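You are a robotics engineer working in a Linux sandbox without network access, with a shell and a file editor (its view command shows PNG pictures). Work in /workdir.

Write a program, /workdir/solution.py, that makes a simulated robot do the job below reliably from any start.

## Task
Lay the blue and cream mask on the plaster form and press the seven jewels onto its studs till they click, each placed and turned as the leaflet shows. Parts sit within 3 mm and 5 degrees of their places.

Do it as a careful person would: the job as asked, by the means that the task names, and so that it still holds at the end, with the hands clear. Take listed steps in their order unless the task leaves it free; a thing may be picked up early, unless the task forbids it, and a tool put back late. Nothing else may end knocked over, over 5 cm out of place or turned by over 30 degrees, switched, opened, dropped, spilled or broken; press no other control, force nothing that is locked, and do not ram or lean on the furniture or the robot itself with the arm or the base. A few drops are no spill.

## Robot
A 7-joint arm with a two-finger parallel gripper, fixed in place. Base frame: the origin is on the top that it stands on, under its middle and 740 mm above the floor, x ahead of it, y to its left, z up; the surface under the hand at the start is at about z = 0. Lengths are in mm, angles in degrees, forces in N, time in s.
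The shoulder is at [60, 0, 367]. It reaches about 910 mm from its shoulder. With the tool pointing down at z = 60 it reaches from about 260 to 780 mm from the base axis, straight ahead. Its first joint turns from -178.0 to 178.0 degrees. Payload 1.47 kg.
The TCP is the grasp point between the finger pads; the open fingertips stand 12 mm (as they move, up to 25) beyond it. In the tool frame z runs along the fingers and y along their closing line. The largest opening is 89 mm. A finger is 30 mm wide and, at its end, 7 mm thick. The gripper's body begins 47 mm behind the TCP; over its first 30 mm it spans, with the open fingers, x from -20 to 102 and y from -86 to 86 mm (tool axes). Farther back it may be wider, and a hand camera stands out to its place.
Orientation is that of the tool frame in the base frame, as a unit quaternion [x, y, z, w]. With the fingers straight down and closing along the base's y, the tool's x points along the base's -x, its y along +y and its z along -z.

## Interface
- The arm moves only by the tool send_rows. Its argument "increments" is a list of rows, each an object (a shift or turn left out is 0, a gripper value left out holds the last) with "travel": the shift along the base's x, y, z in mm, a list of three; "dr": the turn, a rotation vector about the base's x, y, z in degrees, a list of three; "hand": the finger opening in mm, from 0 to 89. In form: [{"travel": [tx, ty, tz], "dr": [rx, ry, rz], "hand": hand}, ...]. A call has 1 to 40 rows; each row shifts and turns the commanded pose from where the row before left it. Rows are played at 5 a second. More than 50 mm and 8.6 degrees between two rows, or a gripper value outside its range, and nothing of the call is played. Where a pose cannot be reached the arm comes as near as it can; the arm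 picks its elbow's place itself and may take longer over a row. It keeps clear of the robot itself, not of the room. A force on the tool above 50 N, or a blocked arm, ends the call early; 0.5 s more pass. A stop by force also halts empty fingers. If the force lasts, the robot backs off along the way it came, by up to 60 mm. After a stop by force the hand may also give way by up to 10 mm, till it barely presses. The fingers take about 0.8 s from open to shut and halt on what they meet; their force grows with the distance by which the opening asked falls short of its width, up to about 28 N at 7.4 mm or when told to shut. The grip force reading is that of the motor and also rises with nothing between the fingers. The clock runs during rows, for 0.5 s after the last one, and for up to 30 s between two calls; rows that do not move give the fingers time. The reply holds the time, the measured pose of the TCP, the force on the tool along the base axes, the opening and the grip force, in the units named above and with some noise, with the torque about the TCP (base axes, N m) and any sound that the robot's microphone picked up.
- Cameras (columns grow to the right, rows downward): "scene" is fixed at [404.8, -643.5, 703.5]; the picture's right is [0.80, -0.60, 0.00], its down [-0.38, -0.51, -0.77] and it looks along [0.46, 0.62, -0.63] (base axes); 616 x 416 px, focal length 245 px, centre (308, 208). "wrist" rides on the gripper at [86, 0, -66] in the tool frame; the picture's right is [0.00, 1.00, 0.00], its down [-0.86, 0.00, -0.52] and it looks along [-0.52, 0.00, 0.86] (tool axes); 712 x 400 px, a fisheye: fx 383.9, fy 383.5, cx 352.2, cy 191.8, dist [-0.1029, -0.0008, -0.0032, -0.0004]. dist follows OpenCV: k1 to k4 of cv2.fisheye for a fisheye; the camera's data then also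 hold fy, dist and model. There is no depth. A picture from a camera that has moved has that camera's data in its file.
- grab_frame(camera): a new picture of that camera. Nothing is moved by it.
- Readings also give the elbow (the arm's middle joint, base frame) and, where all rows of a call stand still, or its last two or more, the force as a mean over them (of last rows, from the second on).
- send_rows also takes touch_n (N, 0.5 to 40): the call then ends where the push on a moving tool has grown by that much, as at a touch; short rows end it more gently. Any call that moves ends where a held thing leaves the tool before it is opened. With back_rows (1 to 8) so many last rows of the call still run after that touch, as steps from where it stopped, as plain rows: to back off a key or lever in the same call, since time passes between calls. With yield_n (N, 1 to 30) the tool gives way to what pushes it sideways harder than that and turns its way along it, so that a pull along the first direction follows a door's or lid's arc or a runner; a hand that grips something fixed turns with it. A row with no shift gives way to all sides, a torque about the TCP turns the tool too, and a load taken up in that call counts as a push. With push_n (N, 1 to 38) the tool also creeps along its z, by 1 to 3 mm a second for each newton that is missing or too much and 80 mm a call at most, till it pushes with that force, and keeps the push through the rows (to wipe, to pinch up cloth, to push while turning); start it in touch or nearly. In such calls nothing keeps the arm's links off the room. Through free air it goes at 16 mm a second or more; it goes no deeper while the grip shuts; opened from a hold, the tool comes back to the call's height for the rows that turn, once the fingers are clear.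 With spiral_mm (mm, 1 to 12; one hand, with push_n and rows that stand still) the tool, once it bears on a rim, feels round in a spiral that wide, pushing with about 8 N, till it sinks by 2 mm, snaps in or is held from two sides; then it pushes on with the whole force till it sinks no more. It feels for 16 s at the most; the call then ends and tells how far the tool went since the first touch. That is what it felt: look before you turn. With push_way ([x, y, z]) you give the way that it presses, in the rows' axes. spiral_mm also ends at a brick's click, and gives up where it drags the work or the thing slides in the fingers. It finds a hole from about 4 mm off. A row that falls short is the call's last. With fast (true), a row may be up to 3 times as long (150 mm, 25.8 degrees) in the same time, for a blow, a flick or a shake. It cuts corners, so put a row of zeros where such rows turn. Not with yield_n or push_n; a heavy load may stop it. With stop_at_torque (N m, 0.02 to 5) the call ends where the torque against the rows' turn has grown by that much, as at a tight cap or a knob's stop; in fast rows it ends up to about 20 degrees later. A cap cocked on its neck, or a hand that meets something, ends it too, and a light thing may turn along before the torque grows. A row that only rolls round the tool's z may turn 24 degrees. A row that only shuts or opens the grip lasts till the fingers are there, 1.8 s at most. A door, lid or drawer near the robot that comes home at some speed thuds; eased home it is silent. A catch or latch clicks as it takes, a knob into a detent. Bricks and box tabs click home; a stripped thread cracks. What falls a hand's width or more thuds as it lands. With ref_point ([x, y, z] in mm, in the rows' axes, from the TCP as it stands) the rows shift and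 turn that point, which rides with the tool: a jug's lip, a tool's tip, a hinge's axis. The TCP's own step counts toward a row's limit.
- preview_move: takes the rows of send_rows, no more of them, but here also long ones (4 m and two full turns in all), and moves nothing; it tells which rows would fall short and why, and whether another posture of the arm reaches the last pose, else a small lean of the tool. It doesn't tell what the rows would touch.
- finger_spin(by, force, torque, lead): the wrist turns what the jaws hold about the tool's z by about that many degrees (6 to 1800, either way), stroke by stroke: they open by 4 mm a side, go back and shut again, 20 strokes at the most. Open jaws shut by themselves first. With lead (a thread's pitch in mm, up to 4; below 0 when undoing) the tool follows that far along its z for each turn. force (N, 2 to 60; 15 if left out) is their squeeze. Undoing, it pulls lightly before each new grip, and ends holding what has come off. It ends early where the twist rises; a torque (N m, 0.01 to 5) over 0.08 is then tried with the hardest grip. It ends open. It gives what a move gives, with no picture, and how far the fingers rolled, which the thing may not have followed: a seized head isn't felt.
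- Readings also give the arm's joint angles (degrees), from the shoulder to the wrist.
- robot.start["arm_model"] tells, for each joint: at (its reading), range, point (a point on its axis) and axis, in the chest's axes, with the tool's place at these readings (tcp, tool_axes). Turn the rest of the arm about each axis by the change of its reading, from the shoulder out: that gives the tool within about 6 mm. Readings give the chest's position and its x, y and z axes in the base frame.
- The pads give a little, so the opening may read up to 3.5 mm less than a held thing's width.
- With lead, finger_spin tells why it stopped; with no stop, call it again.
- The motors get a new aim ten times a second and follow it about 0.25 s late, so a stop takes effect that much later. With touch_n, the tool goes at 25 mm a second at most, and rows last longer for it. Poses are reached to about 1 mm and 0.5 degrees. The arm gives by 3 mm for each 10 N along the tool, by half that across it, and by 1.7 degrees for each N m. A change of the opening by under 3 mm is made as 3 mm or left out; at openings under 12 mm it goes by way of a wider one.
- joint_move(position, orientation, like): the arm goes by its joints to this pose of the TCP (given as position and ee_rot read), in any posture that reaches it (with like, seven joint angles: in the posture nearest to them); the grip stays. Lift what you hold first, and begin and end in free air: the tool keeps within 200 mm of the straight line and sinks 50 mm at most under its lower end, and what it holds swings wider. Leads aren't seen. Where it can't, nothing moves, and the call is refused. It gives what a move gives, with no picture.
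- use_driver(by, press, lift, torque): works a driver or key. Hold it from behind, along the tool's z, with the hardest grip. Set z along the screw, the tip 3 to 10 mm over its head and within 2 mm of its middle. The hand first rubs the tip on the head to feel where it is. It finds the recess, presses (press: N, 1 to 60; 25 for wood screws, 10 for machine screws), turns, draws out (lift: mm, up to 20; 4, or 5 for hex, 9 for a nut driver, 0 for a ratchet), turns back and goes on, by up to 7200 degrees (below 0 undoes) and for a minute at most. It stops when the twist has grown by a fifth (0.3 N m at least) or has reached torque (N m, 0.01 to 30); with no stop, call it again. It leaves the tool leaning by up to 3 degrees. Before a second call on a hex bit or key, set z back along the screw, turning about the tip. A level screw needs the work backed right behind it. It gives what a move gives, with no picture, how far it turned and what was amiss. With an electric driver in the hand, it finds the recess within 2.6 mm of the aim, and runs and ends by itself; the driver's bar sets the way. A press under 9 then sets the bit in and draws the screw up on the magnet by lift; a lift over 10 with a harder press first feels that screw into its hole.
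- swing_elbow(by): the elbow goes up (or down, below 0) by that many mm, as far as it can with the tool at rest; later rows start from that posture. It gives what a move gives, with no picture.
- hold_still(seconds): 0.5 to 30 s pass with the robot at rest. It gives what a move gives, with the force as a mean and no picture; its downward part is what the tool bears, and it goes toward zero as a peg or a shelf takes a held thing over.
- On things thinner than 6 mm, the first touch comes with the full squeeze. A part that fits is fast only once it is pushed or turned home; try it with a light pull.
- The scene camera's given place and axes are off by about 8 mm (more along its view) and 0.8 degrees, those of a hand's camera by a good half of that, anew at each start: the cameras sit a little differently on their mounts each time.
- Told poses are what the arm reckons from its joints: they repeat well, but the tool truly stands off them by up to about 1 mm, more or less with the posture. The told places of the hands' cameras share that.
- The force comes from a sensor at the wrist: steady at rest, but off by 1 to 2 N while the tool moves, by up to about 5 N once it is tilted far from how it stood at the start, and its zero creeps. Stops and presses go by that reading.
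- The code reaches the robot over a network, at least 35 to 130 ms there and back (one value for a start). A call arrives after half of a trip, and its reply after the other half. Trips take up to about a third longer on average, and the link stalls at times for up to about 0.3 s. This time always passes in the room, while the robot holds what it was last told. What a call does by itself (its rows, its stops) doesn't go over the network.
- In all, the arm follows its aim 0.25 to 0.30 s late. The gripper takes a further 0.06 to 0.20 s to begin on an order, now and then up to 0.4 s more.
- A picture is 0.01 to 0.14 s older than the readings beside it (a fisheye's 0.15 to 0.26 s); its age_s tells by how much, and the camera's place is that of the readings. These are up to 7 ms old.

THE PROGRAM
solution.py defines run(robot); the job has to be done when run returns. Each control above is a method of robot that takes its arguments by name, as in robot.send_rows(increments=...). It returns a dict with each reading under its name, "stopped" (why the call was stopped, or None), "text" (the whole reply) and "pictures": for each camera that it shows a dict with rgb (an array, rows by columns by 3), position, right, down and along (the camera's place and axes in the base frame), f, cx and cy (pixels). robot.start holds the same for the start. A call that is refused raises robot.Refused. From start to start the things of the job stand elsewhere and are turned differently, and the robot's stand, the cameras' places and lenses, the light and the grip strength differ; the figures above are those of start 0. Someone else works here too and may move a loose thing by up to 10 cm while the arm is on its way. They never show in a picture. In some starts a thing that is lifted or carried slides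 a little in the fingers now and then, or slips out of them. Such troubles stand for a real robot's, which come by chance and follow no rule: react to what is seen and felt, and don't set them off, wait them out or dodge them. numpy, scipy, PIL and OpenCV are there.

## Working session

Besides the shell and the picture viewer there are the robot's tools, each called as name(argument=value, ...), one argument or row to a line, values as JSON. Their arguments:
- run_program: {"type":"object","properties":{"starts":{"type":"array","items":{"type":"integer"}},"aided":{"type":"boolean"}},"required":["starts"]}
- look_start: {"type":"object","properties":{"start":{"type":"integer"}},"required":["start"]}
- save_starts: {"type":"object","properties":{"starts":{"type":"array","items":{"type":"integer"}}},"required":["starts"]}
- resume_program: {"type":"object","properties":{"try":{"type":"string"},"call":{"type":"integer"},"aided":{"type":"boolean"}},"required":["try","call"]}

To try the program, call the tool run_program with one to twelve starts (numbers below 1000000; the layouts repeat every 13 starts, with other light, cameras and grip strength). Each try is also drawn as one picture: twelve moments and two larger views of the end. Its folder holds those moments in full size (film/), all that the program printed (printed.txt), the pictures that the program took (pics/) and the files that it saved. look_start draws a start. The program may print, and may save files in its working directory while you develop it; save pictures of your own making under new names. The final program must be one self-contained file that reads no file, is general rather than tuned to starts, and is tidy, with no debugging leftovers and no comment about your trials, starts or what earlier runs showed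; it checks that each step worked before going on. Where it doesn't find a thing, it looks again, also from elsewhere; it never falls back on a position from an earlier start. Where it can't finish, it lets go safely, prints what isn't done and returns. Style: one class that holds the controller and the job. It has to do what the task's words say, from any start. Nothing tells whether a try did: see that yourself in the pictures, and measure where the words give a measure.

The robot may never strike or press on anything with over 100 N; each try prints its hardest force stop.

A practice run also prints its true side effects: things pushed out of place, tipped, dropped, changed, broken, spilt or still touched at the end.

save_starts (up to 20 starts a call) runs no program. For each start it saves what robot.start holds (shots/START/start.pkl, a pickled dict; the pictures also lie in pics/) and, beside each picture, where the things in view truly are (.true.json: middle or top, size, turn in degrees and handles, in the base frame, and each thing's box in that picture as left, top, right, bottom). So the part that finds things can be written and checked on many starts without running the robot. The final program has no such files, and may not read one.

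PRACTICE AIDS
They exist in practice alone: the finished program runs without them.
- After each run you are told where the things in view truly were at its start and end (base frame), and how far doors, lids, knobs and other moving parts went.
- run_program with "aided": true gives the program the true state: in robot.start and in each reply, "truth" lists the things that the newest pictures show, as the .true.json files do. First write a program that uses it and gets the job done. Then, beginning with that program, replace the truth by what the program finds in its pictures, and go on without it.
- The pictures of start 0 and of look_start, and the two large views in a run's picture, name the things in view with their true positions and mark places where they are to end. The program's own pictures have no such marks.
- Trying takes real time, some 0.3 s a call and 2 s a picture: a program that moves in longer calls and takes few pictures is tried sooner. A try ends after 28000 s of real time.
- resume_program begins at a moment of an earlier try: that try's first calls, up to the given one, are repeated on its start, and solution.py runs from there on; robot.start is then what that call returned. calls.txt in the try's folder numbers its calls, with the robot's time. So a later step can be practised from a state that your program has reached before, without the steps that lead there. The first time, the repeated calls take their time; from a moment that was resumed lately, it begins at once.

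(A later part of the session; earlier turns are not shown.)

```bash
cd /workdir && cat src/p7*.py
```

```text
    # ------------------------------------------------------------------ standing a jewel up

    def come_over(self, jewel, grasp, opening):
        """Stand off a tool pose in a jewel's frame; the jewel's pose as seen from there, or None."""
        if not self.hover(jewel.pose @ grasp, opening):
            return None
        view = self.snap()
        steep = unit(self.eye(view) - jewel.pose[:3, 3])[2] > 0.6
        firm = np.r_[(0.01, 0.01, 10) if steep else np.full(3, 0.25), np.full(3, 10 if stands(jewel) else 0.2)]
        seen = self.fit_jewel([view], jewel.kind, jewel.pose, firm)
        return seen.pose if seen.share > 0.12 and gap_between(seen.pose, jewel.pose)[0] < 4 else None

    def take_jewel(self, jewel, grasp, hold):
        """Take a jewel by a grasp in its own frame; what is held, with its pose in the tool's frame, or None."""
        seen = self.come_over(jewel, grasp, hold.wide)
        if seen is None or not self.take(seen @ grasp, hold):
            jewel.doubt, self.misses = ROUGH, self.misses + 1
            return None
        self.misses = 0
        self.forget(jewel)
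        pose = inverse(self.tool) @ seen
        pose[1, 3] = inverse(grasp)[1, 3]
        self.load = place(pose, jewel_corners(jewel.kind)[::3])
        return SimpleNamespace(kind=jewel.kind, pose=pose, hold=hold)

    def lose_sight_of(self, kind, pose):
        """Note a jewel that was let go about there, to be looked for."""
        self.load = None
        self.loose.append(SimpleNamespace(kind=kind, pose=frame(origin=[*pose[:2, 3], BOARD_TOP]), doubt=ROUGH))

    def plan_righting(self, jewel, skip):
        """The grasp, and its hold, from which a swing of the hand best stands the jewel up, or None."""
        headings, widths, middles, skews = pinches(jewel.kind)
        way, pitch, aside, depth = lattice(np.flatnonzero(skews < 16), np.arange(-176, 180, 8),
                                           np.arange(-12, 13, 3), (-1, 0.5, 2, 3.5, 5, 7)).T
        way = way.astype(int)
        grasps = pinch_poses(hand_turn(headings[way], pitch), np.c_[middles[way], 0 * pitch + CUP_MIDDLE],
                             widths[way], aside, depth)
        wall = np.linspace(-0.9, 0.9, 5)[:, None, None] * CUP_MIDDLE * grasps[:, 2, :3]
        cover = np.minimum(depth - wall[..., 2], 15 - np.abs(aside + wall[..., 0])).max(0)
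        at_edge = np.array([[0], [1]])
        swing = np.clip(pitch - at_edge * np.sign(pitch) * TIPS_OFF, *SWING)
        poses, left, lean = jewel.pose @ grasps, np.abs(pitch - swing), np.radians(swing)
        fall = (depth * np.cos(lean) + (15 - aside * np.sign(lean)) * np.abs(np.sin(lean))
                - np.interp(left, (0, 40), (2.5, 7)) - at_edge * BOARD_TOP)
        below = np.max(-np.sign(pitch)[:, None] * (turn(Z, headings)[:, :2, 0] @ outline(jewel.kind).T)[way], 1)
        cost = ((letting_go_cost(left, fall, at_edge) + at_edge * (below - 9) / 6).min(0) + (180 - tilt_of(poses)) / 60
                + skews[way] / 6 + widths[way] / 10 + np.maximum(7 - cover, 0) / 1.2 + np.abs(poses[:, 2, 1]) * 3
                + np.abs(aside) / 30)
        corners = place(poses, lattice((-15, 15), (-12, 12), (fingertip(18),)))
        order = np.argsort(cost)
        order = order[((poses[:, 2, 2] < -0.45) & (corners[..., 2].min(1) > (jewel.level or 0) + 1) & (cover > 2)
                       & (np.abs(poses[:, 2, 1]) < (0.25 if tilt_of(jewel.pose) > 60 else 1)))[order]]
        found = []
        for batch in np.array_split(order, len(order) // 150 + 1):
            for width in np.unique(np.round(widths[way[batch]] / 3) * 3):
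                some = batch[np.round(widths[way[batch]] / 3) * 3 == width]
                found += list(some[self.room_to_reach(poses[some], (width + JEWEL_PLAY, width), 1.2, [jewel]) > 0])
            if len(found) > skip:
                break
        if not found:
            return None
        best = sorted(found, key=lambda index: cost[index])[min(skip, len(found) - 1)]
        return grasps[best], jewel_hold(widths[way[best]], 3.5)

    def plan_lifting(self, jewel, skip):
        """Any grasp, and its hold, that gets a jewel out of a tight place, or None."""
        heading, dip, aside, depth, play = lattice(np.arange(0, 360, 15), (0, -20, 20, -40, 40), np.arange(-12, 13, 4),
                                                   (2, 3.5, 5, 7), (10, 6)).T
        rotations = hand_turn(heading, dip)
        widths, near, far = pinched(place(jewel.pose, jewel_corners(jewel.kind)), rotations[:, :, 1], 3)
        across = np.abs(np.einsum("nij,ni->jn", rotations, near - far))
        skews = np.degrees(np.arctan2(np.hypot(across[0], across[2]), across[1]))
        cover = np.minimum(depth - across[2] / 2, 15 - np.abs(aside) - across[0] / 2)
        poses = pinch_poses(rotations, (near + far) / 2, widths, aside, depth)

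        def has_room(index):
            openings = widths[index] + play[index], widths[index]
            return (self.clearance(poses[index], openings[0], [jewel]) > 0.5
                    and self.room_to_reach(poses[[index]], openings, 0.5, [jewel])[0] > 0)

        order = np.argsort(skews / 4 - np.minimum(cover, 5) + np.abs(dip) / 20 - play / 4)
        order = order[((skews < 25) & (cover > 0.5) & (self.clearance(poses, 20, [jewel]) > -4))[order]]
        found = list(islice(filter(has_room, order), skip + 1))
        if not found:
            return None
        return inverse(jewel.pose) @ poses[found[-1]], jewel_hold(widths[found[-1]], 5.0, play[found[-1]])

    def roomiest(self, spots):
        """Those of the spots with most room for the hand and in easiest reach, the best first."""
        spokes = turn(Z, np.arange(0, 360, 15)) @ X
        rings = spots[:, None, None] + np.arange(10, 91, 10)[:, None, None] * spokes + 8 * Z
        blocked = (self.distance(rings) < 4) | (self.distance(rings + 70 * Z) < 4)
        room = 10 * np.cumprod(~blocked.any(-1), 1).sum(1)
        span = np.linalg.norm((spots - SHOULDER)[:, :2], axis=1)
        way = np.linalg.norm(spots - self.tool[:3, 3], axis=1)
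        merit = room - 0.3 * np.maximum(np.abs(span - 480) - 80, 0) - 0.04 * way
        return np.argsort(-merit)[:np.sum(room >= 30)]

    def poses_over_board(self, held, upright):
        """Tool poses, with their costs, that hold a jewel nearly upright over free places of the board."""
        dips = np.clip(upright, *SWING) - np.sign(upright) * np.array([0, 6, 12, 20, 30, 45])
        spots = place(self.board, lattice(np.arange(-360, 361, 20), np.arange(-90, 91, 20), (BOARD_TOP,)))
        spots = spots[self.roomiest(spots)[:60:3]]
        rank, side, dip = lattice(np.arange(len(spots)), np.arange(-150, 151, 30), dips).T
        spots = spots[rank.astype(int)]
        poses = frame(hand_turn(azimuth(spots - SHOULDER) + side, dip))
        poses, fall = self.lowered(shifted(poses, spots - place(poses @ held.pose, JEWEL_MIDDLE)), held)
        return poses, letting_go_cost(tilt_of(poses @ held.pose), fall, False) + rank / 8 + np.abs(side) / 240

    def poses_over_edge(self, held, upright):
        """Tool poses, with their costs, from which a jewel on its side tips off the board's edge, socket first."""
        dips = np.clip(upright - np.sign(upright) * TIPS_OFF, *SWING) - np.sign(upright) * np.array([0, 6, 14])
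        rim = finer(BOARD_HALF * [[1, 1], [-1, 1], [-1, -1], [1, -1]], 20)
        rim = rim[np.max(BOARD_HALF - np.abs(rim), 1) > 25]
        spots = place(self.board, rim @ [X, Y] + BOARD_TOP * Z)
        inward = -np.trunc(rim / BOARD_HALF * 1.001) @ self.board[:3, :2].T
        order = self.roomiest(spots)
        rank, dip = lattice(np.arange(len(order)), dips).T
        choice = order[rank.astype(int)]
        poses = frame(hand_turn(azimuth(inward[choice]) - azimuth(hand_turn(0, dip) @ held.pose[:3, 2]), dip))
        middles = spots[choice] - OVERHANG * inward[choice]
        poses, fall = self.lowered(shifted(poses, middles - place(poses @ held.pose, JEWEL_MIDDLE)), held)
        return poses, letting_go_cost(tilt_of(poses @ held.pose), fall, True) + rank / 40

    def lowered(self, poses, held):
        """The poses lowered till the jewel or the hand nearly touches, and how far the jewel would fall."""
        points, room = hand_shape(held.hold.width)
        jewel = self.height_over_floor(place(poses @ held.pose, jewel_skin(held.kind, 1.5)[0]), FRINGE + 0.3)
        way = np.minimum(jewel, self.height_over_floor(place(poses, points), room + 1.3))
        return shifted(poses, -way[:, None] * Z), jewel - way

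    def plan_letting_go(self, held):
        """Tool poses, the best first, where the held jewel can be let go low so that it ends upright."""
        upright = np.degrees(np.arctan2(-held.pose[0, 2], -held.pose[2, 2]))
        choices = self.poses_over_board(held, upright), self.poses_over_edge(held, upright)
        poses, costs = map(np.concatenate, zip(*choices))
        for batch in np.array_split(poses[np.argsort(costs)], 12):
            yield from batch[self.room_to_reach(batch, (held.hold.wide, held.hold.width), 0.5) > 0]

    def put_down(self, held):
        """Let the held jewel go at a free place."""
        goal = self.bring(held.hold, np.reshape(list(islice(self.plan_letting_go(held), 0, 120, 4)), (-1, 4, 4)), 25)
        if self.holds(held.hold):
            if goal is None:
                raise RuntimeError(f"there is no room to put the {held.kind} jewel down")
            on_board = inverse(self.board) @ goal
            self.measure_board([self.snap(), *self.overview], (10, 5, 3))
            if self.glide(self.board @ on_board, 4.0, touch_n=6):
                self.settle_at(self.board @ on_board)
        self.lose_sight_of(held.kind, self.tool @ held.pose)
        self.release(held.hold.wide)

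    def plan_toppling(self, jewel):
        """Tool poses along which the shut fingers tip a jewel over toward its socket, or None."""
        ahead, middle = -unit(jewel.pose[:3, 2] * [1, 1, 0]), place(jewel.pose, JEWEL_MIDDLE)
        corners = place(jewel.pose, jewel_corners(jewel.kind))
        foot = np.r_[middle[:2], jewel.level] + (np.min((corners - middle) @ ahead) - FINGER) * ahead
        track = foot + TOPPLING @ [ahead, (corners[:, 2].max() - jewel.level) * Z]
        for aside, side in lattice((0, -7, 7), (90, 270)):
            poses = frame(hand_turn(azimuth(ahead) + side), track) @ frame(origin=(aside, 0, -fingertip(0)))
            if np.all(self.room_to_reach(poses, (0,), 1.0, [jewel]) > 0):
                return poses
        return None

    def topple(self, jewel, poses):
        """Push a jewel that lies on its side over."""
        seen = self.come_over(jewel, inverse(jewel.pose) @ poses[0], 0.0)
        if seen is not None:
            poses = shifted(poses, place(seen, JEWEL_MIDDLE) - place(jewel.pose, JEWEL_MIDDLE))
            self.glide(poses[0] @ frame(origin=-15 * Z), 10.0)
            if self.glide(poses[0], 4.0, touch_n=5):
                self.settle_at(poses[0])
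                self.play(self.rows_through(poses[1:], 2.0), touch_n=6)
            self.back_off()
        self.forget(jewel)
        self.lose_sight_of(jewel.kind, jewel.pose)

    def stand_up(self, jewel):
        """Take a jewel that is tipped or hard to reach and put it down in the open, or push it over."""
        grip = self.plan_righting(jewel, 4 * (self.misses // 2))
        push = self.plan_toppling(jewel) if 60 < tilt_of(jewel.pose) < 160 and jewel.level is not None else None
        if grip is None and push is None:
            grip = self.plan_lifting(jewel, 4 * (self.misses // 2))
        if push is not None and (grip is None or self.misses % 3 == 2):
            self.topple(jewel, push)
            self.misses += 1
        elif grip is not None:
            held = self.take_jewel(jewel, *grip)
            if held is not None:
                self.glide(shifted(self.tool, 25 * Z), 6.0)
                self.put_down(held)
        else:
            jewel.doubt = ROUGH

    # ------------------------------------------------------------------ setting a jewel

    def plan_setting(self, jewel, boss):
        """A grasp from above that suits both the jewel's place and its stud's, or None."""
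        headings, widths, middles, skews = pinches(jewel.kind)
        square = np.flatnonzero((skews < 2) & (widths < widths.min() + 0.5) & (headings % 15 == 0))
        way, aside, height = lattice(square, (0, -3, 3, -6, 6, -9, 9), (2.5, 3.3, 4.2)).T
        way, width = way.astype(int), widths[square].mean()
        grasps = pinch_poses(hand_turn(headings[way]), np.c_[middles[way], height], widths[way], aside, 0.0)
        taking = self.room_to_reach(jewel.pose @ grasps, (width + JEWEL_PLAY, width), 1.5, [jewel])
        setting = self.room_to_reach(self.mask @ frame(origin=BOSSES[boss]) @ grasps, (width + STUD_PLAY, width), -1.5)
        spin = wrapped(headings[way][None, :] - headings[way][:, None])
        alike = ((spin % (SAME_AFTER[jewel.kind] or 15) == 0) & (aside[:, None] == aside) & (height[:, None] == height))
        inward = [np.abs(wrapped(azimuth(poses[:, :3, 0]) - azimuth(poses[:, :3, 3] - SHOULDER))) / 300
                  for poses in (jewel.pose @ grasps, self.mask @ grasps)]
        merit = ((np.minimum(taking - height, 0) - inward[0])[:, None]
                 + 2 * np.minimum(setting, 2) - inward[1] - np.abs(aside) / 4 - 0.7 * height)
        best = np.unravel_index(np.argmax(np.where(alike, merit, -np.inf)), merit.shape)
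        if not alike[best] or not np.isfinite(merit[best]):
            return None
        return SimpleNamespace(grasp=grasps[best[0]], hold=jewel_hold(width, 1.6), spin=frame(turn(Z, -spin[best])))

    def slide(self, earlier, later, held):
        """How far, in mm across the line of sight, the held jewel has moved between two pictures."""
        inside = self.covered(earlier, [place(earlier.tool @ held.pose, jewel_corners(held.kind))])
        pixels = np.argwhere(cv2.erode(inside, np.ones((5, 5))) * earlier.seen > 0)[:, ::-1]
        shifts = lattice(np.arange(-8, 9), np.arange(-20, 21))
        tint, later_tint = (self.colour(view, held.kind) - self.colour(view, "gold") for view in (earlier, later))
        unlike = ((sample(later_tint, pixels + shifts[:, None]) - sample(tint, pixels)) ** 2).mean(1)
        span = np.linalg.norm(place(held.pose, JEWEL_MIDDLE) - LENS)
        return np.linalg.norm(shifts[np.argmin(unlike)]) * span / earlier.focus[0]

    def short_of(self, home):
        """How far the tool, along its fingers, is short of a pose."""
        return -(inverse(home) @ self.tool)[2, 3]

    def press(self, home, forces, near_enough=-np.inf):
        """Come down and press ever harder, till the click comes or a tool pose is near enough; then ease off."""
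        start, self.clicked, steps = home @ frame(origin=-(STUD_HEIGHT + 2.5) * Z), False, []
        if not self.glide(start, 3.0, touch_n=7):
            return
        self.settle_at(start)
        self.glide(home @ frame(origin=2 * Z), 1.0, touch_n=5)
        for force in forces:
            self.play([{}] * 8, push_n=force, yield_n=1)
            steps.append(force)
            if self.clicked or self.short_of(home) < near_enough:
                break
        for force in (*steps[-2::-1], 3):
            self.play([{}] * 5, push_n=force, yield_n=1)

    def seat(self, boss):
        return self.mask @ frame(origin=BOSSES[boss])

    def mount_jewel(self, held, boss, grasp):
        """Carry a jewel to its stud and leave it there; else put it down. True if it is on the stud."""
        taken = self.snap()
        self.glide(shifted(self.tool, 25 * Z), 6.0)
        if self.bring(held.hold, self.seat(boss) @ grasp, 14) is not None:
            view = self.snap()
            seat = self.seat_in(view, boss)
            if seat is not None and self.slide(taken, view, held) < 1.2:
                self.press(seat @ grasp, SEATING, 2 * PROUD)
                if self.short_of(seat @ grasp) < STUD_HEIGHT - PROUD:
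                    self.set[boss] = held.kind
                    self.release(held.hold.width + STUD_PLAY)
                    return True
        if self.holds(held.hold):
            self.back_off(25)
            self.put_down(held)
        else:
            self.lose_sight_of(held.kind, self.tool @ held.pose)
        return False

    def seen_on_stud(self, view, boss, seat):
        """The pose of the jewel that sits about at a seat; None if it is not there."""
        seen = self.fit_jewel([view], self.set[boss], seat, np.array([0.1, 0.1, 10, 10, 10, 0.02]))
        return seen.pose if seen.share > 0.17 else None

    def seat_in(self, view, boss):
        """A jewel's seat as a picture shows it, or None if the mask is not about where it was."""
        mask = None if view is None else self.measure_mask([view], self.mask, 20 * LEVEL)
        return None if mask is None or gap_between(mask, self.mask)[0] > 8 else mask @ frame(origin=BOSSES[boss])

    def check_fit(self, boss):
        """Measure from close above how far, in mm and degrees, a jewel is off; gives where it should be, or None."""
        self.spread(WIDE_OPEN)
        view, kind = self.look(self.seat(boss)[:3, 3], 150), self.set[boss]
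        seat = self.seat_in(view, boss)
        if seat is None:
            return None
        seat = seat @ frame(origin=(0 if self.clicked else PROUD) * Z)
        seen = self.seen_on_stud(view, boss, seat)
        if seen is None:
            return None
        off = inverse(seat) @ self.trace_rim(view, kind, seen)
        self.misfits[boss] = np.linalg.norm(off[:3, 3]), azimuth(off[:3, 0]) * bool(SAME_AFTER[kind])
        return seat

    def true_up(self, boss, grasp, hold):
        """Turn a jewel that is still loose on its stud till it lies as in the leaflet; false if it is not seen."""
        hold = hold._replace(wide=hold.width + STUD_PLAY)
        for turns_left in (3, 2, 1, 0):
            seat = self.check_fit(boss)
            if seat is None or self.clicked or abs(self.misfits[boss][1]) < 2 or not turns_left:
                return seat is not None
            seen = seat @ frame(turn(Z, self.misfits[boss][1]))
            if self.hover(seen @ grasp, hold.wide) and self.take(seen @ grasp, hold):
                self.glide(seat @ inverse(seen) @ self.tool)
                self.release(hold.wide)

    def click_home(self, boss, grasp):
        """Press on a jewel's stone with the shut fingers."""
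        on_stone = frame(grasp[:3, :3], (JEWEL_HEIGHT + fingertip(0)) * Z)
        seat = self.seat_in(self.snap(), boss) if self.hover(self.seat(boss) @ on_stone, 0.0) else None
        if seat is not None:
            self.press(seat @ on_stone, CLICKING)
            self.back_off()

    def fasten(self, boss, grasp, hold):
        """Make a jewel fast on its stud; one that will not click counts as a stray."""
        for tries_left in (2, 1, 0):
            if self.true_up(boss, grasp, hold) and not self.clicked:
                self.click_home(boss, grasp)
            if not self.clicked and not tries_left:
                del self.set[boss]
            self.inspect()
            if self.clicked or boss not in self.set:
                return

    def inspect(self):
        """Check the mask and the jewels on and beside it; a jewel that is gone is to be set again."""
        views = self.lay_mask()
        for boss in list(self.set):
            if all(self.seen_on_stud(view, boss, self.seat(boss)) is None for view in views):
                self.lose_sight_of(self.set.pop(boss), self.seat(boss))
        self.loose += self.spot_jewels(views, self.form, (130, 90))

    def set_jewel(self, kind, boss):
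        """Do the next thing that brings a jewel of that kind onto its stud."""
        jewel = self.find_jewel(kind)
        ready = jewel.kind == kind and stands(jewel) and self.misses % 4 < 2
        plan = self.plan_setting(jewel, boss) if ready else None
        if plan is None:
            self.stand_up(jewel)
            return
        held = self.take_jewel(jewel, plan.grasp, plan.hold)
        if held is not None:
            grasp = inverse(held.pose @ plan.spin)
            if self.mount_jewel(held, boss, grasp):
                self.fasten(boss, grasp, held.hold)
            else:
                self.inspect()

    # ------------------------------------------------------------------ the job

    def work(self):
        self.survey()
        self.study_all()
        self.lay_mask()
        attempts = [0] * len(BOSSES)
        while len(self.set) < len(LEAFLET):
            kind, boss = next(step for step in LEAFLET if step[1] not in self.set)
            if attempts[boss] == 20:
                raise RuntimeError(f"the next {kind} jewel could not be brought onto its stud")
            self.set_jewel(kind, boss)
            attempts[boss] += 1

    def withdraw(self):
        """Set down whatever is still held and take the hand well clear of the work."""
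        if self.load is not None:
            self.glide(shifted(self.tool, -self.tool[2, 3] * Z), 5.0, touch_n=4)
            self.release(min(self.opening + JEWEL_PLAY, WIDE_OPEN))
        self.glide(shifted(self.tool, max(180 - self.tool[2, 3], 0) * Z))

    def faults(self):
        """What is not as the leaflet shows it."""
        faults = [] if self.laid else ["the mask is not on the form"]
        for kind, boss in LEAFLET:
            if boss not in self.set:
                faults.append(f"stud {boss + 1} lacks its {kind} jewel")
            elif np.any(np.abs(self.misfits.get(boss, (0, 0))) > TOLERANCE):
                faults.append(f"the {kind} jewel on stud {boss + 1} sits askew")
        return faults

    def run(self):
        try:
            self.work()
        except Exception as trouble:
            print(f"Stopped: {trouble}.")
        self.withdraw()
        faults = self.faults()
        print(f"Not done: {'; '.join(faults)}." if faults else "Done: the mask is on the form with all seven jewels.")
```

```bash
cd /workdir && cat dev/off.py; echo ------; cat dev/c2.py; echo ------; cat dev/c3.py; echo ------; cat dev/c4.py; echo ------; cat dev/c5.py
```

```text
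"""offline: load the program's parts with a fake robot"""
import pickle, glob, json, numpy as np, cv2
np.set_printoptions(suppress=True, linewidth=190, precision=2)
src = ''.join(open(f).read() for f in sorted(glob.glob('/workdir/src/p*.py'))) + open('/workdir/dev/tools.py').read()
open('/tmp/prog.py', 'w').write(src)
import sys; sys.path.insert(0, '/tmp')
from prog import *
from dev.u import grid, up, load
TR = json.load(open('/workdir/dev/truth.json'))
def fake(n=0):
    return Dev(SimpleNamespace(start=pickle.load(open(f'/workdir/shots/{n}/start.pkl', 'rb'))))
RUNS = ['016_start13', '016_start1', '015_start2', '016_start16', '016_start17', '016_start18', '016_start6', '016_start7', '015_start8', '016_start22', '016_start23', '015_start24', '016_start12']
def data(run, mount=True):
    """(controller, list of views with .name/.truth); board, white and the cached mount are set"""
    import os
    n = int(run.split('start')[1]); s = fake(n % 13); s.log = None; L = load(run); V = []
    f = f'/workdir/dev/cache/{run}.pkl'; C = pickle.load(open(f, 'rb')) if os.path.exists(f) else {}
    if mount and 'mount' in C: s.mount, s.calibrated = C['mount'], True
    for l in L:
        s.tool, s.opening = l['tool'], l['opening']; v = s.view_of(l['pic']); v.name = l['name']; v.truth = l['truth']; V.append(v)
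    s.overview = [v for v in V if v.name == 'over'][-3:]
    if 'white' in C:
        s.white, s.board = C['white'], C['board']
        if mount:
            for k in ('form', 'mask', 'leaflet'): setattr(s, k, C.get(k))
    else:
        s.place_board(s.overview); cache(run, white=s.white, board=s.board)
    s.T = TR[str(n % 13)]
    return s, V
def cache(run, **k):
    import os
    os.makedirs('/workdir/dev/cache', exist_ok=True); f = f'/workdir/dev/cache/{run}.pkl'
    C = pickle.load(open(f, 'rb')) if os.path.exists(f) else {}; C.update(k); pickle.dump(C, open(f, 'wb'))
def tpose(t): return frame(turn(Z, t['yaw']), [*t['centre'][:2], t['foot_top_z'][0]])
def show(ims, n, name='a'): cv2.imwrite(f'/workdir/pics/{name}.png', grid([np.clip(i, 0, 255).astype(np.uint8)[..., ::-1] for i in ims], n))
PAL = dict(board=(60, 90, 90), pale=(230, 230, 230), wood=(150, 120, 110), blue=(0, 60, 255), gold=(255, 255, 0), orange=(255, 120, 0), red=(255, 0, 0), green=(0, 200, 0), purple=(170, 0, 255))
def paint(s, v): return sum(s.colour(v, k)[..., None] * np.float32(c) for k, c in PAL.items())
def overlay(s, v, k, p, h=40, f=3, img=None):
    u = s.project(v, place(p, JEWEL_MIDDLE)); u = np.round(u)
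    im = up(cv2.getRectSubPix(np.float32(v.rgb if img is None else img), (2 * h + 1, 2 * h + 1), tuple(map(float, u))), f).clip(0, 255).astype(np.uint8).copy()
    e = outline(k); eye = place(inverse(p), s.eye(v))
    def px(P): return np.round(((s.project(v, place(p, P)) - u + h + .5) * f - .5) * 16).astype(np.int32)
    C = jewel_corners(k)
    cv2.polylines(im, [cv2.convexHull(px(C))], True, (255, 255, 255), 1, cv2.LINE_AA, 4)
    cv2.polylines(im, [cv2.convexHull(px(C[C[:, 2] >= STONE_RINGS[0][1]]))], True, (0, 255, 255), 1, cv2.LINE_AA, 4)
    return im
def replay(run, upto=8):
    """controller calibrated from a full run's first pictures; all views"""
    n = int(run.split('start')[1]); s = fake(n % 13); s.log = None; L = load(run); V = []
    for l in L:
        s.tool, s.opening = l['tool'], l['opening']
        if 'state' in l:
            s.mount, s.calibrated, s.white = l['state']['mount'], l['state']['calibrated'], l['state']['white']
        v = SimpleNamespace(l=l); V.append(v)
    def get(i):
        l = L[i]; s.tool, s.opening = l['tool'], l['opening']
        for k, x in l.get('state', {}).items(): setattr(s, k, x)
        v = s.view_of(l['pic']); v.truth = l['truth']; v.name = l['name']; return v
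    return s, get, L
def dots(s, v, P, f=2, col=(255, 0, 0), im=None):
    im = up(v.rgb, f).clip(0, 255).astype(np.uint8).copy() if im is None else im
    for u in s.project(v, P): cv2.circle(im, tuple(np.round(((u + .5) * f - .5) * 16).astype(int)), 20, col, -1, cv2.LINE_AA, 4)
    return im
def from_files(s, run, upto, count, opening=28.0):
    """views rebuilt from the pictures that the tool saved, the last ones before a call"""
    from PIL import Image
    F = sorted(glob.glob(f'/workdir/runs/{run}/pics/*_wrist.json'), key=lambda f: int(f.split('/')[-1].split('_')[0]))
    F = [f for f in F if int(f.split('/')[-1].split('_')[0]) <= upto][-count:]; V = []
    for f in F:
        d = json.load(open(f)); d['rgb'] = np.array(Image.open(f[:-4] + 'png').convert('RGB'))
        cam = frame(np.transpose([d['right'], d['down'], d['along']]), d['position'])
        s.tool = cam @ inverse(frame(np.transpose([Y, np.cross(SIGHT, Y), SIGHT]), LENS)); s.opening = opening
        V.append(s.view_of(d))
    return V
def each_case(cases):
    run = None
    for c in cases:
        if c['run'] != run:
            run = c['run']; s, get, L = replay('023_start8' if run == '026_start8' else run)
            nums = sorted(int(f.split('/')[-1].split('_')[0]) for f in glob.glob(f'/workdir/runs/{run}/pics/*_wrist.json'))
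        if run == '026_start8':
            get(29); V = from_files(s, run, nums[c['n']], c['views'])
        else:
            V = [get(i) for i in range(c['n'] - c['views'], c['n'])]
        yield c, s, V
------
"""cache the first views of many runs"""
from dev.off import *
import os
R=sorted(r[5:] for r in glob.glob('runs/0[34]*') if os.path.exists(r+'/log.pkl'))
out={}; seen=set()
for run in R[::-1]:
    n=int(run.split('start')[1])
    if n in seen: continue
    L=load(run)
    if len(L)<20 or 'state' not in L[0] or L[0]['state']['calibrated']: continue
    k=[i for i,l in enumerate(L) if l['state']['calibrated']]
    if not k or k[0]>9: continue
    seen.add(n); out[run]=L[:k[0]+1]
    print(run,k[0],end='; ')
pickle.dump(out,open('dev/cache/first.pkl','wb'))
------
"""edge marks of form, board and fingers per run"""
from dev.off import *
C=pickle.load(open('dev/cache/first.pkl','rb'))
def finger(op,p=np.zeros(6)):
    h,t=op/2,fingertip(op)
    L=[np.linspace((10,h+.3,t),(-12,h+.3,t),12),np.linspace((-15,h,t-4),(-15,h,t-27),12),
       np.linspace((15,h+7.6,t-15),(15,h+7.6,t-3),8),np.linspace((13.6,h+6.5,t),(13.6,h+3.5,t),3)]
    P=np.vstack(L); O=np.vstack([np.tile(l[1]-l[0],(len(l),1)) for l in L]); E=np.concatenate([[i]*len(l) for i,l in enumerate(L)])
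    return np.vstack([P,P*[1,-1,1]]),np.vstack([O,O*[-1,1,-1]]),np.r_[E,E+4]
def board_ring():
    ring=finer(BOARD_HALF*[[1,1],[-1,1],[-1,-1],[1,-1]],10); return ring@[X,Y]+BOARD_TOP*Z, (np.roll(ring,-1,0)-ring)@[X,Y]
if __name__=='__main__':
  M={}
  for run,L in C.items():
    n=int(run.split('start')[1]); s=fake(n%13); s.log=None
    for k,x in L[-1]['state'].items(): setattr(s,k,x)
    V=[]
    for l in L[:-1]:
        s.tool,s.opening=l['tool'],l['opening']; v=s.view_of(l['pic']); v.op=l['opening']; V.append(v)
    mount0=s.mount.copy()
    form=[]
    for v in V[4:8]:
        local,onward,_=form_edges(place(inverse(s.form),s.eye(v))); P=place(s.form,local)
        px,nm,st=s.trace(v,v.light,P,onward@s.form[:3,:3].T,None,2); k=s.visible(v,P)&(st>.05); form.append((local[k],px[k],nm[k]))
    # fingers: iterate on the mount alone
    for reach in (12,8,5,3,2):
        marks=[]
        for v in V[4:8]:
            P,O,E=finger(v.op,np.array([.5,-.5,0,-1,0,-.5])); 
            px,nm,st=s.trace(v,v.light,place(v.tool,P),O@v.tool[:3,:3].T,-np.ones((len(P),3))/1.7,reach)
            marks.append((P,px,nm,st,E))
        m=s.mount
        def res(x): return np.concatenate([((s.project(v,place(v.tool,P),nudged(m,x))-px)*nm).sum(1)*(st>.05) for v,(P,px,nm,st,E) in zip(V[4:8],marks)]+[x*[.3,.3,.3,3,3,3]])
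        r=least_squares(res,np.zeros(6),loss='soft_l1',f_scale=reach/3); s.mount=nudged(m,r.x)
    R=r.fun[:-6].reshape(4,-1); E=marks[0][4]
    print(run,'edge res',np.array([np.median(R[:,E==e]) for e in range(8)]),'sd %.2f'%R.std(),'st',np.median(marks[0][3]).round(2),(np.array([m[3] for m in marks])>.05).mean().round(2),'tip moved',(place(s.mount@inverse(mount0),[0,0,0])-0).round(1), [v.op for v in V[4:8]])
    for v in V: v.rgb=v.light=v.seen=None; v.colours={}
    M[run]=dict(V=V[4:8],form=form,fing=marks,mount=mount0,pose=s.form,n=n)
  pickle.dump(M,open('dev/cache/marks.pkl','wb'))
------
from dev.off import *
from scipy.sparse import lil_matrix
M=pickle.load(open('dev/cache/marks.pkl','rb')); s=fake(0); R=list(M)
def fing(P,E,g):
    g=g.reshape(4,3); d=g[E%4]*np.where(E[:,None]>=4,[1,-1,1],1); return P+d
def one(m,x,g,w=1.):
    mount=nudged(m['mount'],x[:6]); form=nudged(m['pose'],x[6:12]); out=[]
    for i,(v,(l,px,nm),(P,fx,fn,st,E)) in enumerate(zip(m['V'],m['form'],m['fing'])):
        e=x[12+6*i:18+6*i]; W=nudged(v.tool,e)@inverse(v.tool)
        out.append(((s.project(v,place(W@form,l),mount)-px)*nm).sum(1)/.5)
        out.append(((s.project(v,place(v.tool,fing(P,E,g)),mount)-fx)*fn).sum(1)*(st>.05)/.5)
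    r=np.concatenate(out); r=np.sign(r)*np.sqrt(np.log1p(r**2))
    return np.r_[r,3*x[12:]/np.tile([.4]*3+[.05]*3,4)]
n=36; G=12
def res(z): return np.concatenate([one(M[r],z[G+n*i:G+n*i+n],z[:G]) for i,r in enumerate(R)]+[z[:G]/.5])
z=np.zeros(G+n*len(R)); z[:G]=[-0,-.3,0, -.3,-.3,0, .5,.5,0, .5,0,0]
# Gauss-Newton with Schur complement
for it in range(14):
    H=np.eye(G)*4; b=4*z[:G]; keep=[]
    for i,r in enumerate(R):
        x=z[G+n*i:G+n*i+n]; f=lambda q:one(M[r],q[G:],q[:G]); q=np.r_[z[:G],x]; r0=f(q)
        J=np.array([(f(q+1e-3*e)-r0)/1e-3 for e in np.eye(G+n)]).T; A=J.T@J+1e-2*np.eye(G+n); gr=J.T@r0
        K=np.linalg.solve(A[G:,G:],np.c_[A[G:,:G],gr[G:]]); H+=A[:G,:G]-A[:G,G:]@K[:,:G]; b+=gr[:G]-A[:G,G:]@K[:,G]; keep.append(K)
    dg=-np.linalg.solve(H,b); z[:G]+=.7*dg
    for i,K in enumerate(keep): z[G+n*i:G+n*i+n]-=.7*(K[:,G]+K[:,:G]@dg)
    if it%3==1: print(it,round((res(z)**2).sum()),z[:G].reshape(4,3).round(2).tolist(),flush=True)
pickle.dump(z,open('dev/cache/z.pkl','wb'))
for i,r in enumerate(R):
    m=M[r]; x=z[G+n*i:G+n*i+n]; mount=nudged(m['mount'],x[:6]); form=nudged(m['pose'],x[6:12])
    t=[t for t in TR[str(m['n']%13)] if 'form' in t['name']][0]
    rr=np.array([((s.project(v,place(v.tool,fing(P,E,z[:G])),mount)-fx)*fn).sum(1) for v,(P,fx,fn,st,E) in zip(m['V'],m['fing'])]); E=m['fing'][0][4]
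    e=lambda F:'%s %.1f'%((F[:3,3]-[*t['centre'][:2],9]).round(1),wrapped(azimuth(F[:3,0])-t['yaw']))
    print(r[4:],'old',e(m['pose']),'new',e(form),'mount',mount[:3,3].round(1),turn_vector(mount[:3,:3]).round(1),'res',np.array([np.median(rr[:,E==k]) for k in range(8)]).round(1),'pose err',np.abs(x[12:].reshape(4,6)).max(0).round(2)[[0,1,2,5]])
------
from dev.off import *
M=pickle.load(open('dev/cache/marks.pkl','rb')); s=fake(0); R=list(M)
U=np.tile(np.concatenate([np.linspace(0,1,k) for k in (12,12,8,3)]),2); DIR=np.array([Y,Y,Y,X])
def fing(P,E,g):
    g=g.reshape(4,3)[E%4]; d=(g[:,0]*(1-U)+g[:,1]*U)[:,None]*DIR[E%4]
    return P+d*np.where(E[:,None]>=4,[1,-1,1],1)
def raw(m,x,g):
    mount=nudged(m['mount'],x[:6])
    return np.array([((s.project(v,place(v.tool,fing(P,E,g)),mount)-fx)*fn).sum(1)*(st>.05) for v,(P,fx,fn,st,E) in zip(m['V'],m['fing'])])
def one(m,x,g):
    r=np.median(raw(m,x,g),0)/.3; r=np.sign(r)*np.sqrt(2*(np.sqrt(1+r**2)-1))
    return np.r_[r,x/[2,2,1.5,.5,.5,.5]]
n=6;G=12; z=np.zeros(G+n*len(R))
f=lambda z:np.concatenate([one(M[r],z[G+n*i:G+n*i+n],z[:G]) for i,r in enumerate(R)]+[z[:G]/1.5])
from scipy.sparse import lil_matrix
k=len(one(M[R[0]],z[:6],z[:G])); S=lil_matrix((k*len(R)+G,len(z))); S[:,:G]=1
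for i in range(len(R)): S[k*i:k*i+k,G+n*i:G+n*i+n]=1
z=least_squares(f,z,jac_sparsity=S,diff_step=None,max_nfev=40).x
print(z[:G].reshape(4,3))
A=[]
for i,r in enumerate(R):
    rr=np.median(raw(M[r],z[G+n*i:G+n*i+n],z[:G]),0); E=M[r]['fing'][0][4]; A.append(rr)
    print(r[4:],z[G+n*i:G+n*i+n].round(1),np.array([np.median(rr[E==k]) for k in range(8)]).round(1),rr.std().round(2))
print(np.median(A,0).reshape(2,-1).round(1))
for i,r in enumerate(R[:5]):
    rr=raw(M[r],z[G+n*i:G+n*i+n],z[:G]); print(r)
    for v,q in zip(M[r]['V'],rr):
        c=inverse(v.tool)@v.told
        print('  ',np.array([np.median(q[E==k]) for k in range(8)]).round(1),'cam in tool',c[:3,3].round(2),c[:3,2].round(4).tolist(),'down',(v.tool[2,:3]).round(2))
```

```bash
cd /workdir && cat dev/full.py dev/tools.py dev/tr.sh; ls runs | tail -30; du -sh runs
```

```text
_out = open('trace.txt', 'w')
def _say(*a): print(*a, file=_out, flush=True)

def _trace(name, fmt):
    base = getattr(MaskJeweller, name)
    def wrap(s, *a, **k):
        s.tag = name if name in ('study', 'find_mask', 'find_form', 'carry_mask', 'mount_jewel', 'stand_up', 'look_round') else s.tag
        out = base(s, *a, **k)
        try:
            text = fmt(s, out, *a, **k)
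            if text is not None: _say('[%d|%d] %s' % (s.calls, len(s.log), name), text)
        except Exception as e: _say(name, 'fmt failed', repr(e))
        return out
    setattr(Dev, name, wrap)

def _p(T): return '%s yaw %.1f tilt %.1f' % (T[:3, 3].round(1), azimuth(T[:3, 0]), tilt_of(T)) if T is not None else None
def _rel(a, b):
    d = inverse(a) @ b
    return '%s %s' % (d[:3, 3].round(1), turn_vector(d[:3, :3]).round(1))
def _true(s, word, at, r=40):
    T = sorted([t for t in s.things if word in t['name'] and np.linalg.norm(t['centre'] - at) < r], key=lambda t: np.linalg.norm(t['centre'] - at))[:1]
    return ''.join('{%s %s y%.0f t%d}' % (t['name'][:6], np.int32(t['centre']), t['yaw'], t['tilt']) for t in T)
def _keep(name, keep):
    base = getattr(MaskJeweller, name)
    def wrap(s, *a, **k):
        out = base(s, *a, **k); keep(s, out, *a, **k); return out
    setattr(MaskJeweller, name, wrap)
def _fit(s, o, views, pose, edges, reaches, *a, **k):
    if edges is form_edges: s.form_agreement = o[1]
    elif edges is not board_edges: s.agreement = o[1] if reaches != (3, 2) or not s.second else max(s.agreement, o[1])
    if reaches == (3, 2): s.second = not s.second
Dev.second = False; Dev.shares = []; Dev.closed = -1
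_keep('fit', _fit)
def _fj(s, o, views, kind, pose, firm=LOOSE, *a):
    s.seen = round(float(o.share), 2), np.round(gap_between(o.pose, pose), 1).tolist()
    if firm[5] == 0.02: s.shares = (s.shares + [o.share])[-7:]
_keep('fit_jewel', _fj)
_keep('grip', lambda s, o, w: setattr(s, 'closed', s.opening) if w < 1 or w == CHEEK_HOLD.shut else None)
def _work(s):
    try: MaskJeweller.work(s)
    except Exception:
        import traceback; _say('FAILED', traceback.format_exc()); print(traceback.format_exc()); raise
Dev.work = _work
_trace('find_form', lambda s, o: _p(s.form) + _true(s, 'form', s.form[:3, 3]))
_trace('find_mask', lambda s, o, *a: _p(s.mask) + _true(s, 'mask', s.mask[:3, 3]) + ' %.2f' % s.agreement)
_trace('follow_form', lambda s, o, *a: 'rel seat ' + _rel(s.mask_seat(), s.mask))
_trace('identify', lambda s, o, v, m: '%s %s share %.2f views %d' % (o.kind, _p(o.pose), o.share, len(v)) + _true(s, 'jewel', place(o.pose, JEWEL_MIDDLE), 15))
_trace('look_round', lambda s, o, a: (a, len(o)))
_trace('tow_mask', lambda s, o, *a: '%s %s' % (o, _p(s.mask)))
_trace('take', lambda s, o, g, w: '%s want %.1f got %.1f' % (o, w.width, getattr(s, 'closed', -1)))
_trace('take_jewel', lambda s, o, j, g, w: None if o is not None else 'FAILED %s' % (getattr(s, 'seen', None),))
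_trace('travel', lambda s, o, g, *a: None if o is not None else 'FAILED %s %s' % (_p(np.reshape(g, (-1, 4, 4))[0]), s.reply['stopped']))
_trace('play', lambda s, o, r, **k: None if o or k.get('touch_n') == 5 and len(r) > 7 else 'stopped: %s' % s.reply['stopped'])
_trace('measure_mask', lambda s, o, v, p, *a: 'NONE %.2f' % s.agreement if o is None else ('moved ' + _rel(p, o) + ' %.2f' % s.agreement if len(v) == 1 else None))
_trace('plan_righting', lambda s, o, j, k: 'NONE' if o is None else '%s tilt %.0f hand %.0f pitch %.0f' % (j.kind, tilt_of(j.pose), 180 - tilt_of(j.pose @ o[0]), np.degrees(np.arctan2(-o[0][2, 0], -o[0][2, 2]))))
def _before(s, kind, held):
    s.let_go = (round(float(tilt_of(s.tool @ held))), round(float(place(s.tool @ held, jewel_corners(kind))[:, 2].min() - BOARD_TOP), 1), round(float(s.off_board(place(s.tool @ held, JEWEL_MIDDLE))), 1))
    _say('   let go at tilt, fall, off', s.let_go, _p(s.tool @ held), 'hand %.0f' % (180 - tilt_of(s.tool)))
_trace('topple', lambda s, o, j, p: '%s tilt %.0f' % (j.kind, tilt_of(j.pose)))
def _put(s, held):
    s.putting = held
    try: MaskJeweller.put_down(s, held)
    finally: s.putting = None
def _release(s, w):
    if s.putting is not None: _before(s, s.putting.kind, s.putting.pose)
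    MaskJeweller.release(s, w)
Dev.putting = None; Dev.put_down = _put; Dev.release = _release
_trace('inspect', lambda s, o: ' '.join(_sits(s, b) for b in s.set) + ' least share %.2f' % min(s.shares + [1]))
def _held(view_index, s, kind):
    l = s.log[view_index]
    T = [t for t in l['truth'] if kind in t['name'] and np.linalg.norm(t['centre'] - l['tool'][:3, 3]) < 90]
    T = sorted(T, key=lambda t: np.linalg.norm(t['centre'] - l['tool'][:3, 3]))[:1]
    return ''.join('%s y%.0f t%d' % (place(inverse(l['tool']), t['centre']).round(1), wrapped(t['yaw'] - azimuth(l['tool'][:3, 0])), t['tilt']) for t in T)
_trace('slide', lambda s, o, a, b, h: '%.1f' % o + ' %s > %s' % (_held(-2, s, h.kind), _held(-1, s, h.kind)))
_trace('carry_mask', lambda s, o, *a: 'height %.0f form agreement %.2f' % (a[1], getattr(s, 'form_agreement', -1)))
_trace('straighten', lambda s, o: '')

def _press(s, home, forces, *a):
    s.marks = []; s.home = home
    out = MaskJeweller.press(s, home, forces, *a)
    _say('[%d] press' % s.calls, 'top' if len(forces) > 2 else 'seat', s.clicked, ' '.join(s.marks), '->', (inverse(home) @ s.tool)[:3, 3].round(1), turn_vector((inverse(home) @ s.tool)[:3, :3]).round(1))
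    s.home = None
    return out
Dev.press = _press
def _sits(s, boss):
    m = [t for t in s.things if 'mask' in t['name']]
    T = [t for t in s.things if t['name'].endswith('jewel') and np.linalg.norm(t['centre'] - s.seat(boss)[:3, 3]) < 14]
    if not m or not T: return '?'
    return '{%d t%d z%d}' % (wrapped(T[0]['yaw'] - m[0]['yaw'], SAME_AFTER[T[0]['name'].split()[0]] or 1), T[0]['tilt'], T[0]['foot_top_z'][0])
_trace('check_fit', lambda s, o, b: 'misfit %d: %.1f/%.1f %s' % (b, *s.misfits[b], _sits(s, b)) if o is not None else 'NONE')

class Counted:
    def __init__(c, robot, s): c.robot, c.s = robot, s
    def __getattr__(c, name):
        f = getattr(c.robot, name)
        if name in ('start', 'Refused'): return f
        def call(**k):
            c.s.calls += 1
            try: r = f(**k)
            except c.robot.Refused as e: _say('[%d] REFUSED' % c.s.calls, name, str(e)[:150]); c.s.calls -= 1; raise
            if getattr(c.s, 'home', None) is not None and name == 'send_rows' and ('push_n' in k or 'touch_n' in k):
                c.s.marks.append('%s:%.1f%s' % (k.get('push_n', 't'), place(inverse(c.s.home), r['position'])[2], '!' if r.get('heard') else ''))
            if r.get('heard'):
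                c.s.click_force = k.get('push_n')
                if r['heard'] != 'snap': _say('[%d] HEARD' % c.s.calls, r['heard'])
            return r
        return call


def run(robot):
    s = Dev(robot); s.calls = 0; s.click_force = None; s.robot = Counted(robot, s)
    try:
        s.run()
    finally:
        s.save()


import pickle, json, time, copy
np.set_printoptions(suppress=True, linewidth=170, precision=2)


class Dev(MaskJeweller):
    def __init__(s, robot):
        s.log = []; s.known = {}; s.tag = ''; s.things = []
        super().__init__(robot)

    def note(s, reply):
        if reply.get('truth'): s.learn(reply['truth'])
        return super().note(reply)

    def learn(s, truth):
        things = truth['things'] if isinstance(truth, dict) else truth
        s.things = things

    def shot(s, name):
        s.note(s.robot.hold_still(seconds=0.5))
        o = s.robot.grab_frame(camera='wrist')
        if o.get('truth'): s.learn(o['truth'])
        s.log.append(dict(name=name, pic=o['pictures']['wrist'], truth=o.get('truth'), tool=s.tool, opening=s.opening))

    def view_of(s, shot):
        if s.log is not None:
            s.log.append(dict(name=s.tag, pic=shot, tool=s.tool, opening=s.opening, truth=s.things, t=s.reply['time'], joints=s.joints, state=copy.deepcopy({k: getattr(s, k) for k in ('mount', 'calibrated', 'white', 'board', 'form', 'mask', 'leaflet', 'loose', 'set')})))
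        return super().view_of(shot)

    def find(s, word):
        return [t for t in s.things if word in t['name']]

    def say(s, tag):
        r = s.reply
        print(tag, 't', r['time'], 'pos', r['position'], 'F', r['contact_force'], 'T', r['ft_torque'], 'w', r['gripper_width'], r['gripper_force'],
              'stop', r['stopped'], {k: v for k, v in r.items() if 'sound' in k or 'hear' in k})

    def view(s, target, heading, dip, dist):
        R = hand_turn(heading, dip)
        return frame(R, np.asarray(target, float) - R @ (LENS + SIGHT * dist))

    def save(s):
        pickle.dump(s.log, open('log.pkl', 'wb'))

    def load_truth(s, T):
        for t in T:
            if 'board' in t['name']: s.board = frame(turn(Z, t['yaw']), [*t['centre'][:2], 0])
            if 'leaflet' in t['name']: s.leaflet = SimpleNamespace(pose=frame(turn(Z, t['yaw']), [*t['centre'][:2], 0]) @ frame(origin=[0, -96, 0]), half=210)
            if 'form' in t['name']: s.form = frame(turn(Z, t['yaw']), [*t['centre'][:2], 9.3])
            if 'mask' in t['name']: s.mask = frame(turn(Z, t['yaw']), [*t['centre'][:2], 9.3])
            if t['name'].endswith('jewel'):
                k = t['name'].split()[0]; p = frame(turn(Z, t['yaw']), [*t['centre'][:2], t['foot_top_z'][0] + .3])
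                if k == 'red': p = p @ frame(np.eye(3), [0, -4.5, 0])
                s.loose.append(SimpleNamespace(kind=k, pose=p, doubt=1, tilt=t['tilt']))
#!/bin/bash
# compact summary of traces
cd /workdir
for d in "$@"; do for r in runs/$d*; do echo "== $r"; python3 - $r <<'F'
import sys,re
out=[]
for l in open(sys.argv[1]+'/trace.txt'):
    l=l.strip()
    n=re.match(r'\[(\d+)',l); n=n.group(1) if n else ''
    if ' press top True' in l: out.append('C'+re.search(r'(\d+):[-\d.]+!',l).group(1))
    elif ' press top' in l: out.append('\n  '+l[:150]+'\n')
    elif ' press seat' in l:
        z=float(re.search(r'3:([-\d.]+)!? ->',l).group(1)); out.append('| s%.1f%s'%(z,'C' if 'True' in l else ''))
    elif ' misfit ' in l and 'NONE' not in l:
        m=re.search(r'(\d): ([\d.]+)/([-\d.]+) (.*)',l); t=re.search(r'{(-?\d+) t(\d+) z(\d+)',l)
        out.append('m%s/%s'%(m.group(3),t.group(1) if t else '?'))
    elif 'let go' in l: out.append('put%s'%re.search(r'\((\d+)',l).group(1))
    elif ' slide ' in l:
        v=float(l.split()[2]); 
        if v>=1.2: out.append('slide%.1f'%v)
    elif 'HEARD' in l: out.append('[%s]%s'%(n,l.split('HEARD')[1]))
    elif 'left the tool' in l and 'play' in l: out.append('[%s]slip'%n)
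    elif 'left the tool' in l: pass
    elif 'topple' in l: out.append('topple')
    elif 'tow_mask' in l: out.append('tow')
    elif 'carry_mask' in l: out.append('carry')
    elif 'look_round' in l: out.append('search')
    elif re.search('FAILED|NONE|stopped|take False|fmt failed',l): out.append('\n  '+re.sub('the force on the tool changed.*','touch',l)[:130]+'\n')
print(' '.join(out)); print('  END', [l for l in open(sys.argv[1]+'/trace.txt') if ' inspect ' in l or 'find_form' in l][-1].split('inspect')[-1].strip()[:130])
F
done; done
037_start5
038_start4
038_start6
038_start7
038_start9
039_start9
040_start9
041_start9
042_start9
043_start10
043_start11
043_start12
043_start9
044_start1
044_start22
044_start3
044_start8
045_start101
045_start102
045_start103
045_start104
045_start105
045_start106
045_start107
045_start108
045_start109
045_start110
045_start111
045_start112
046_start102
6.5G	runs
```

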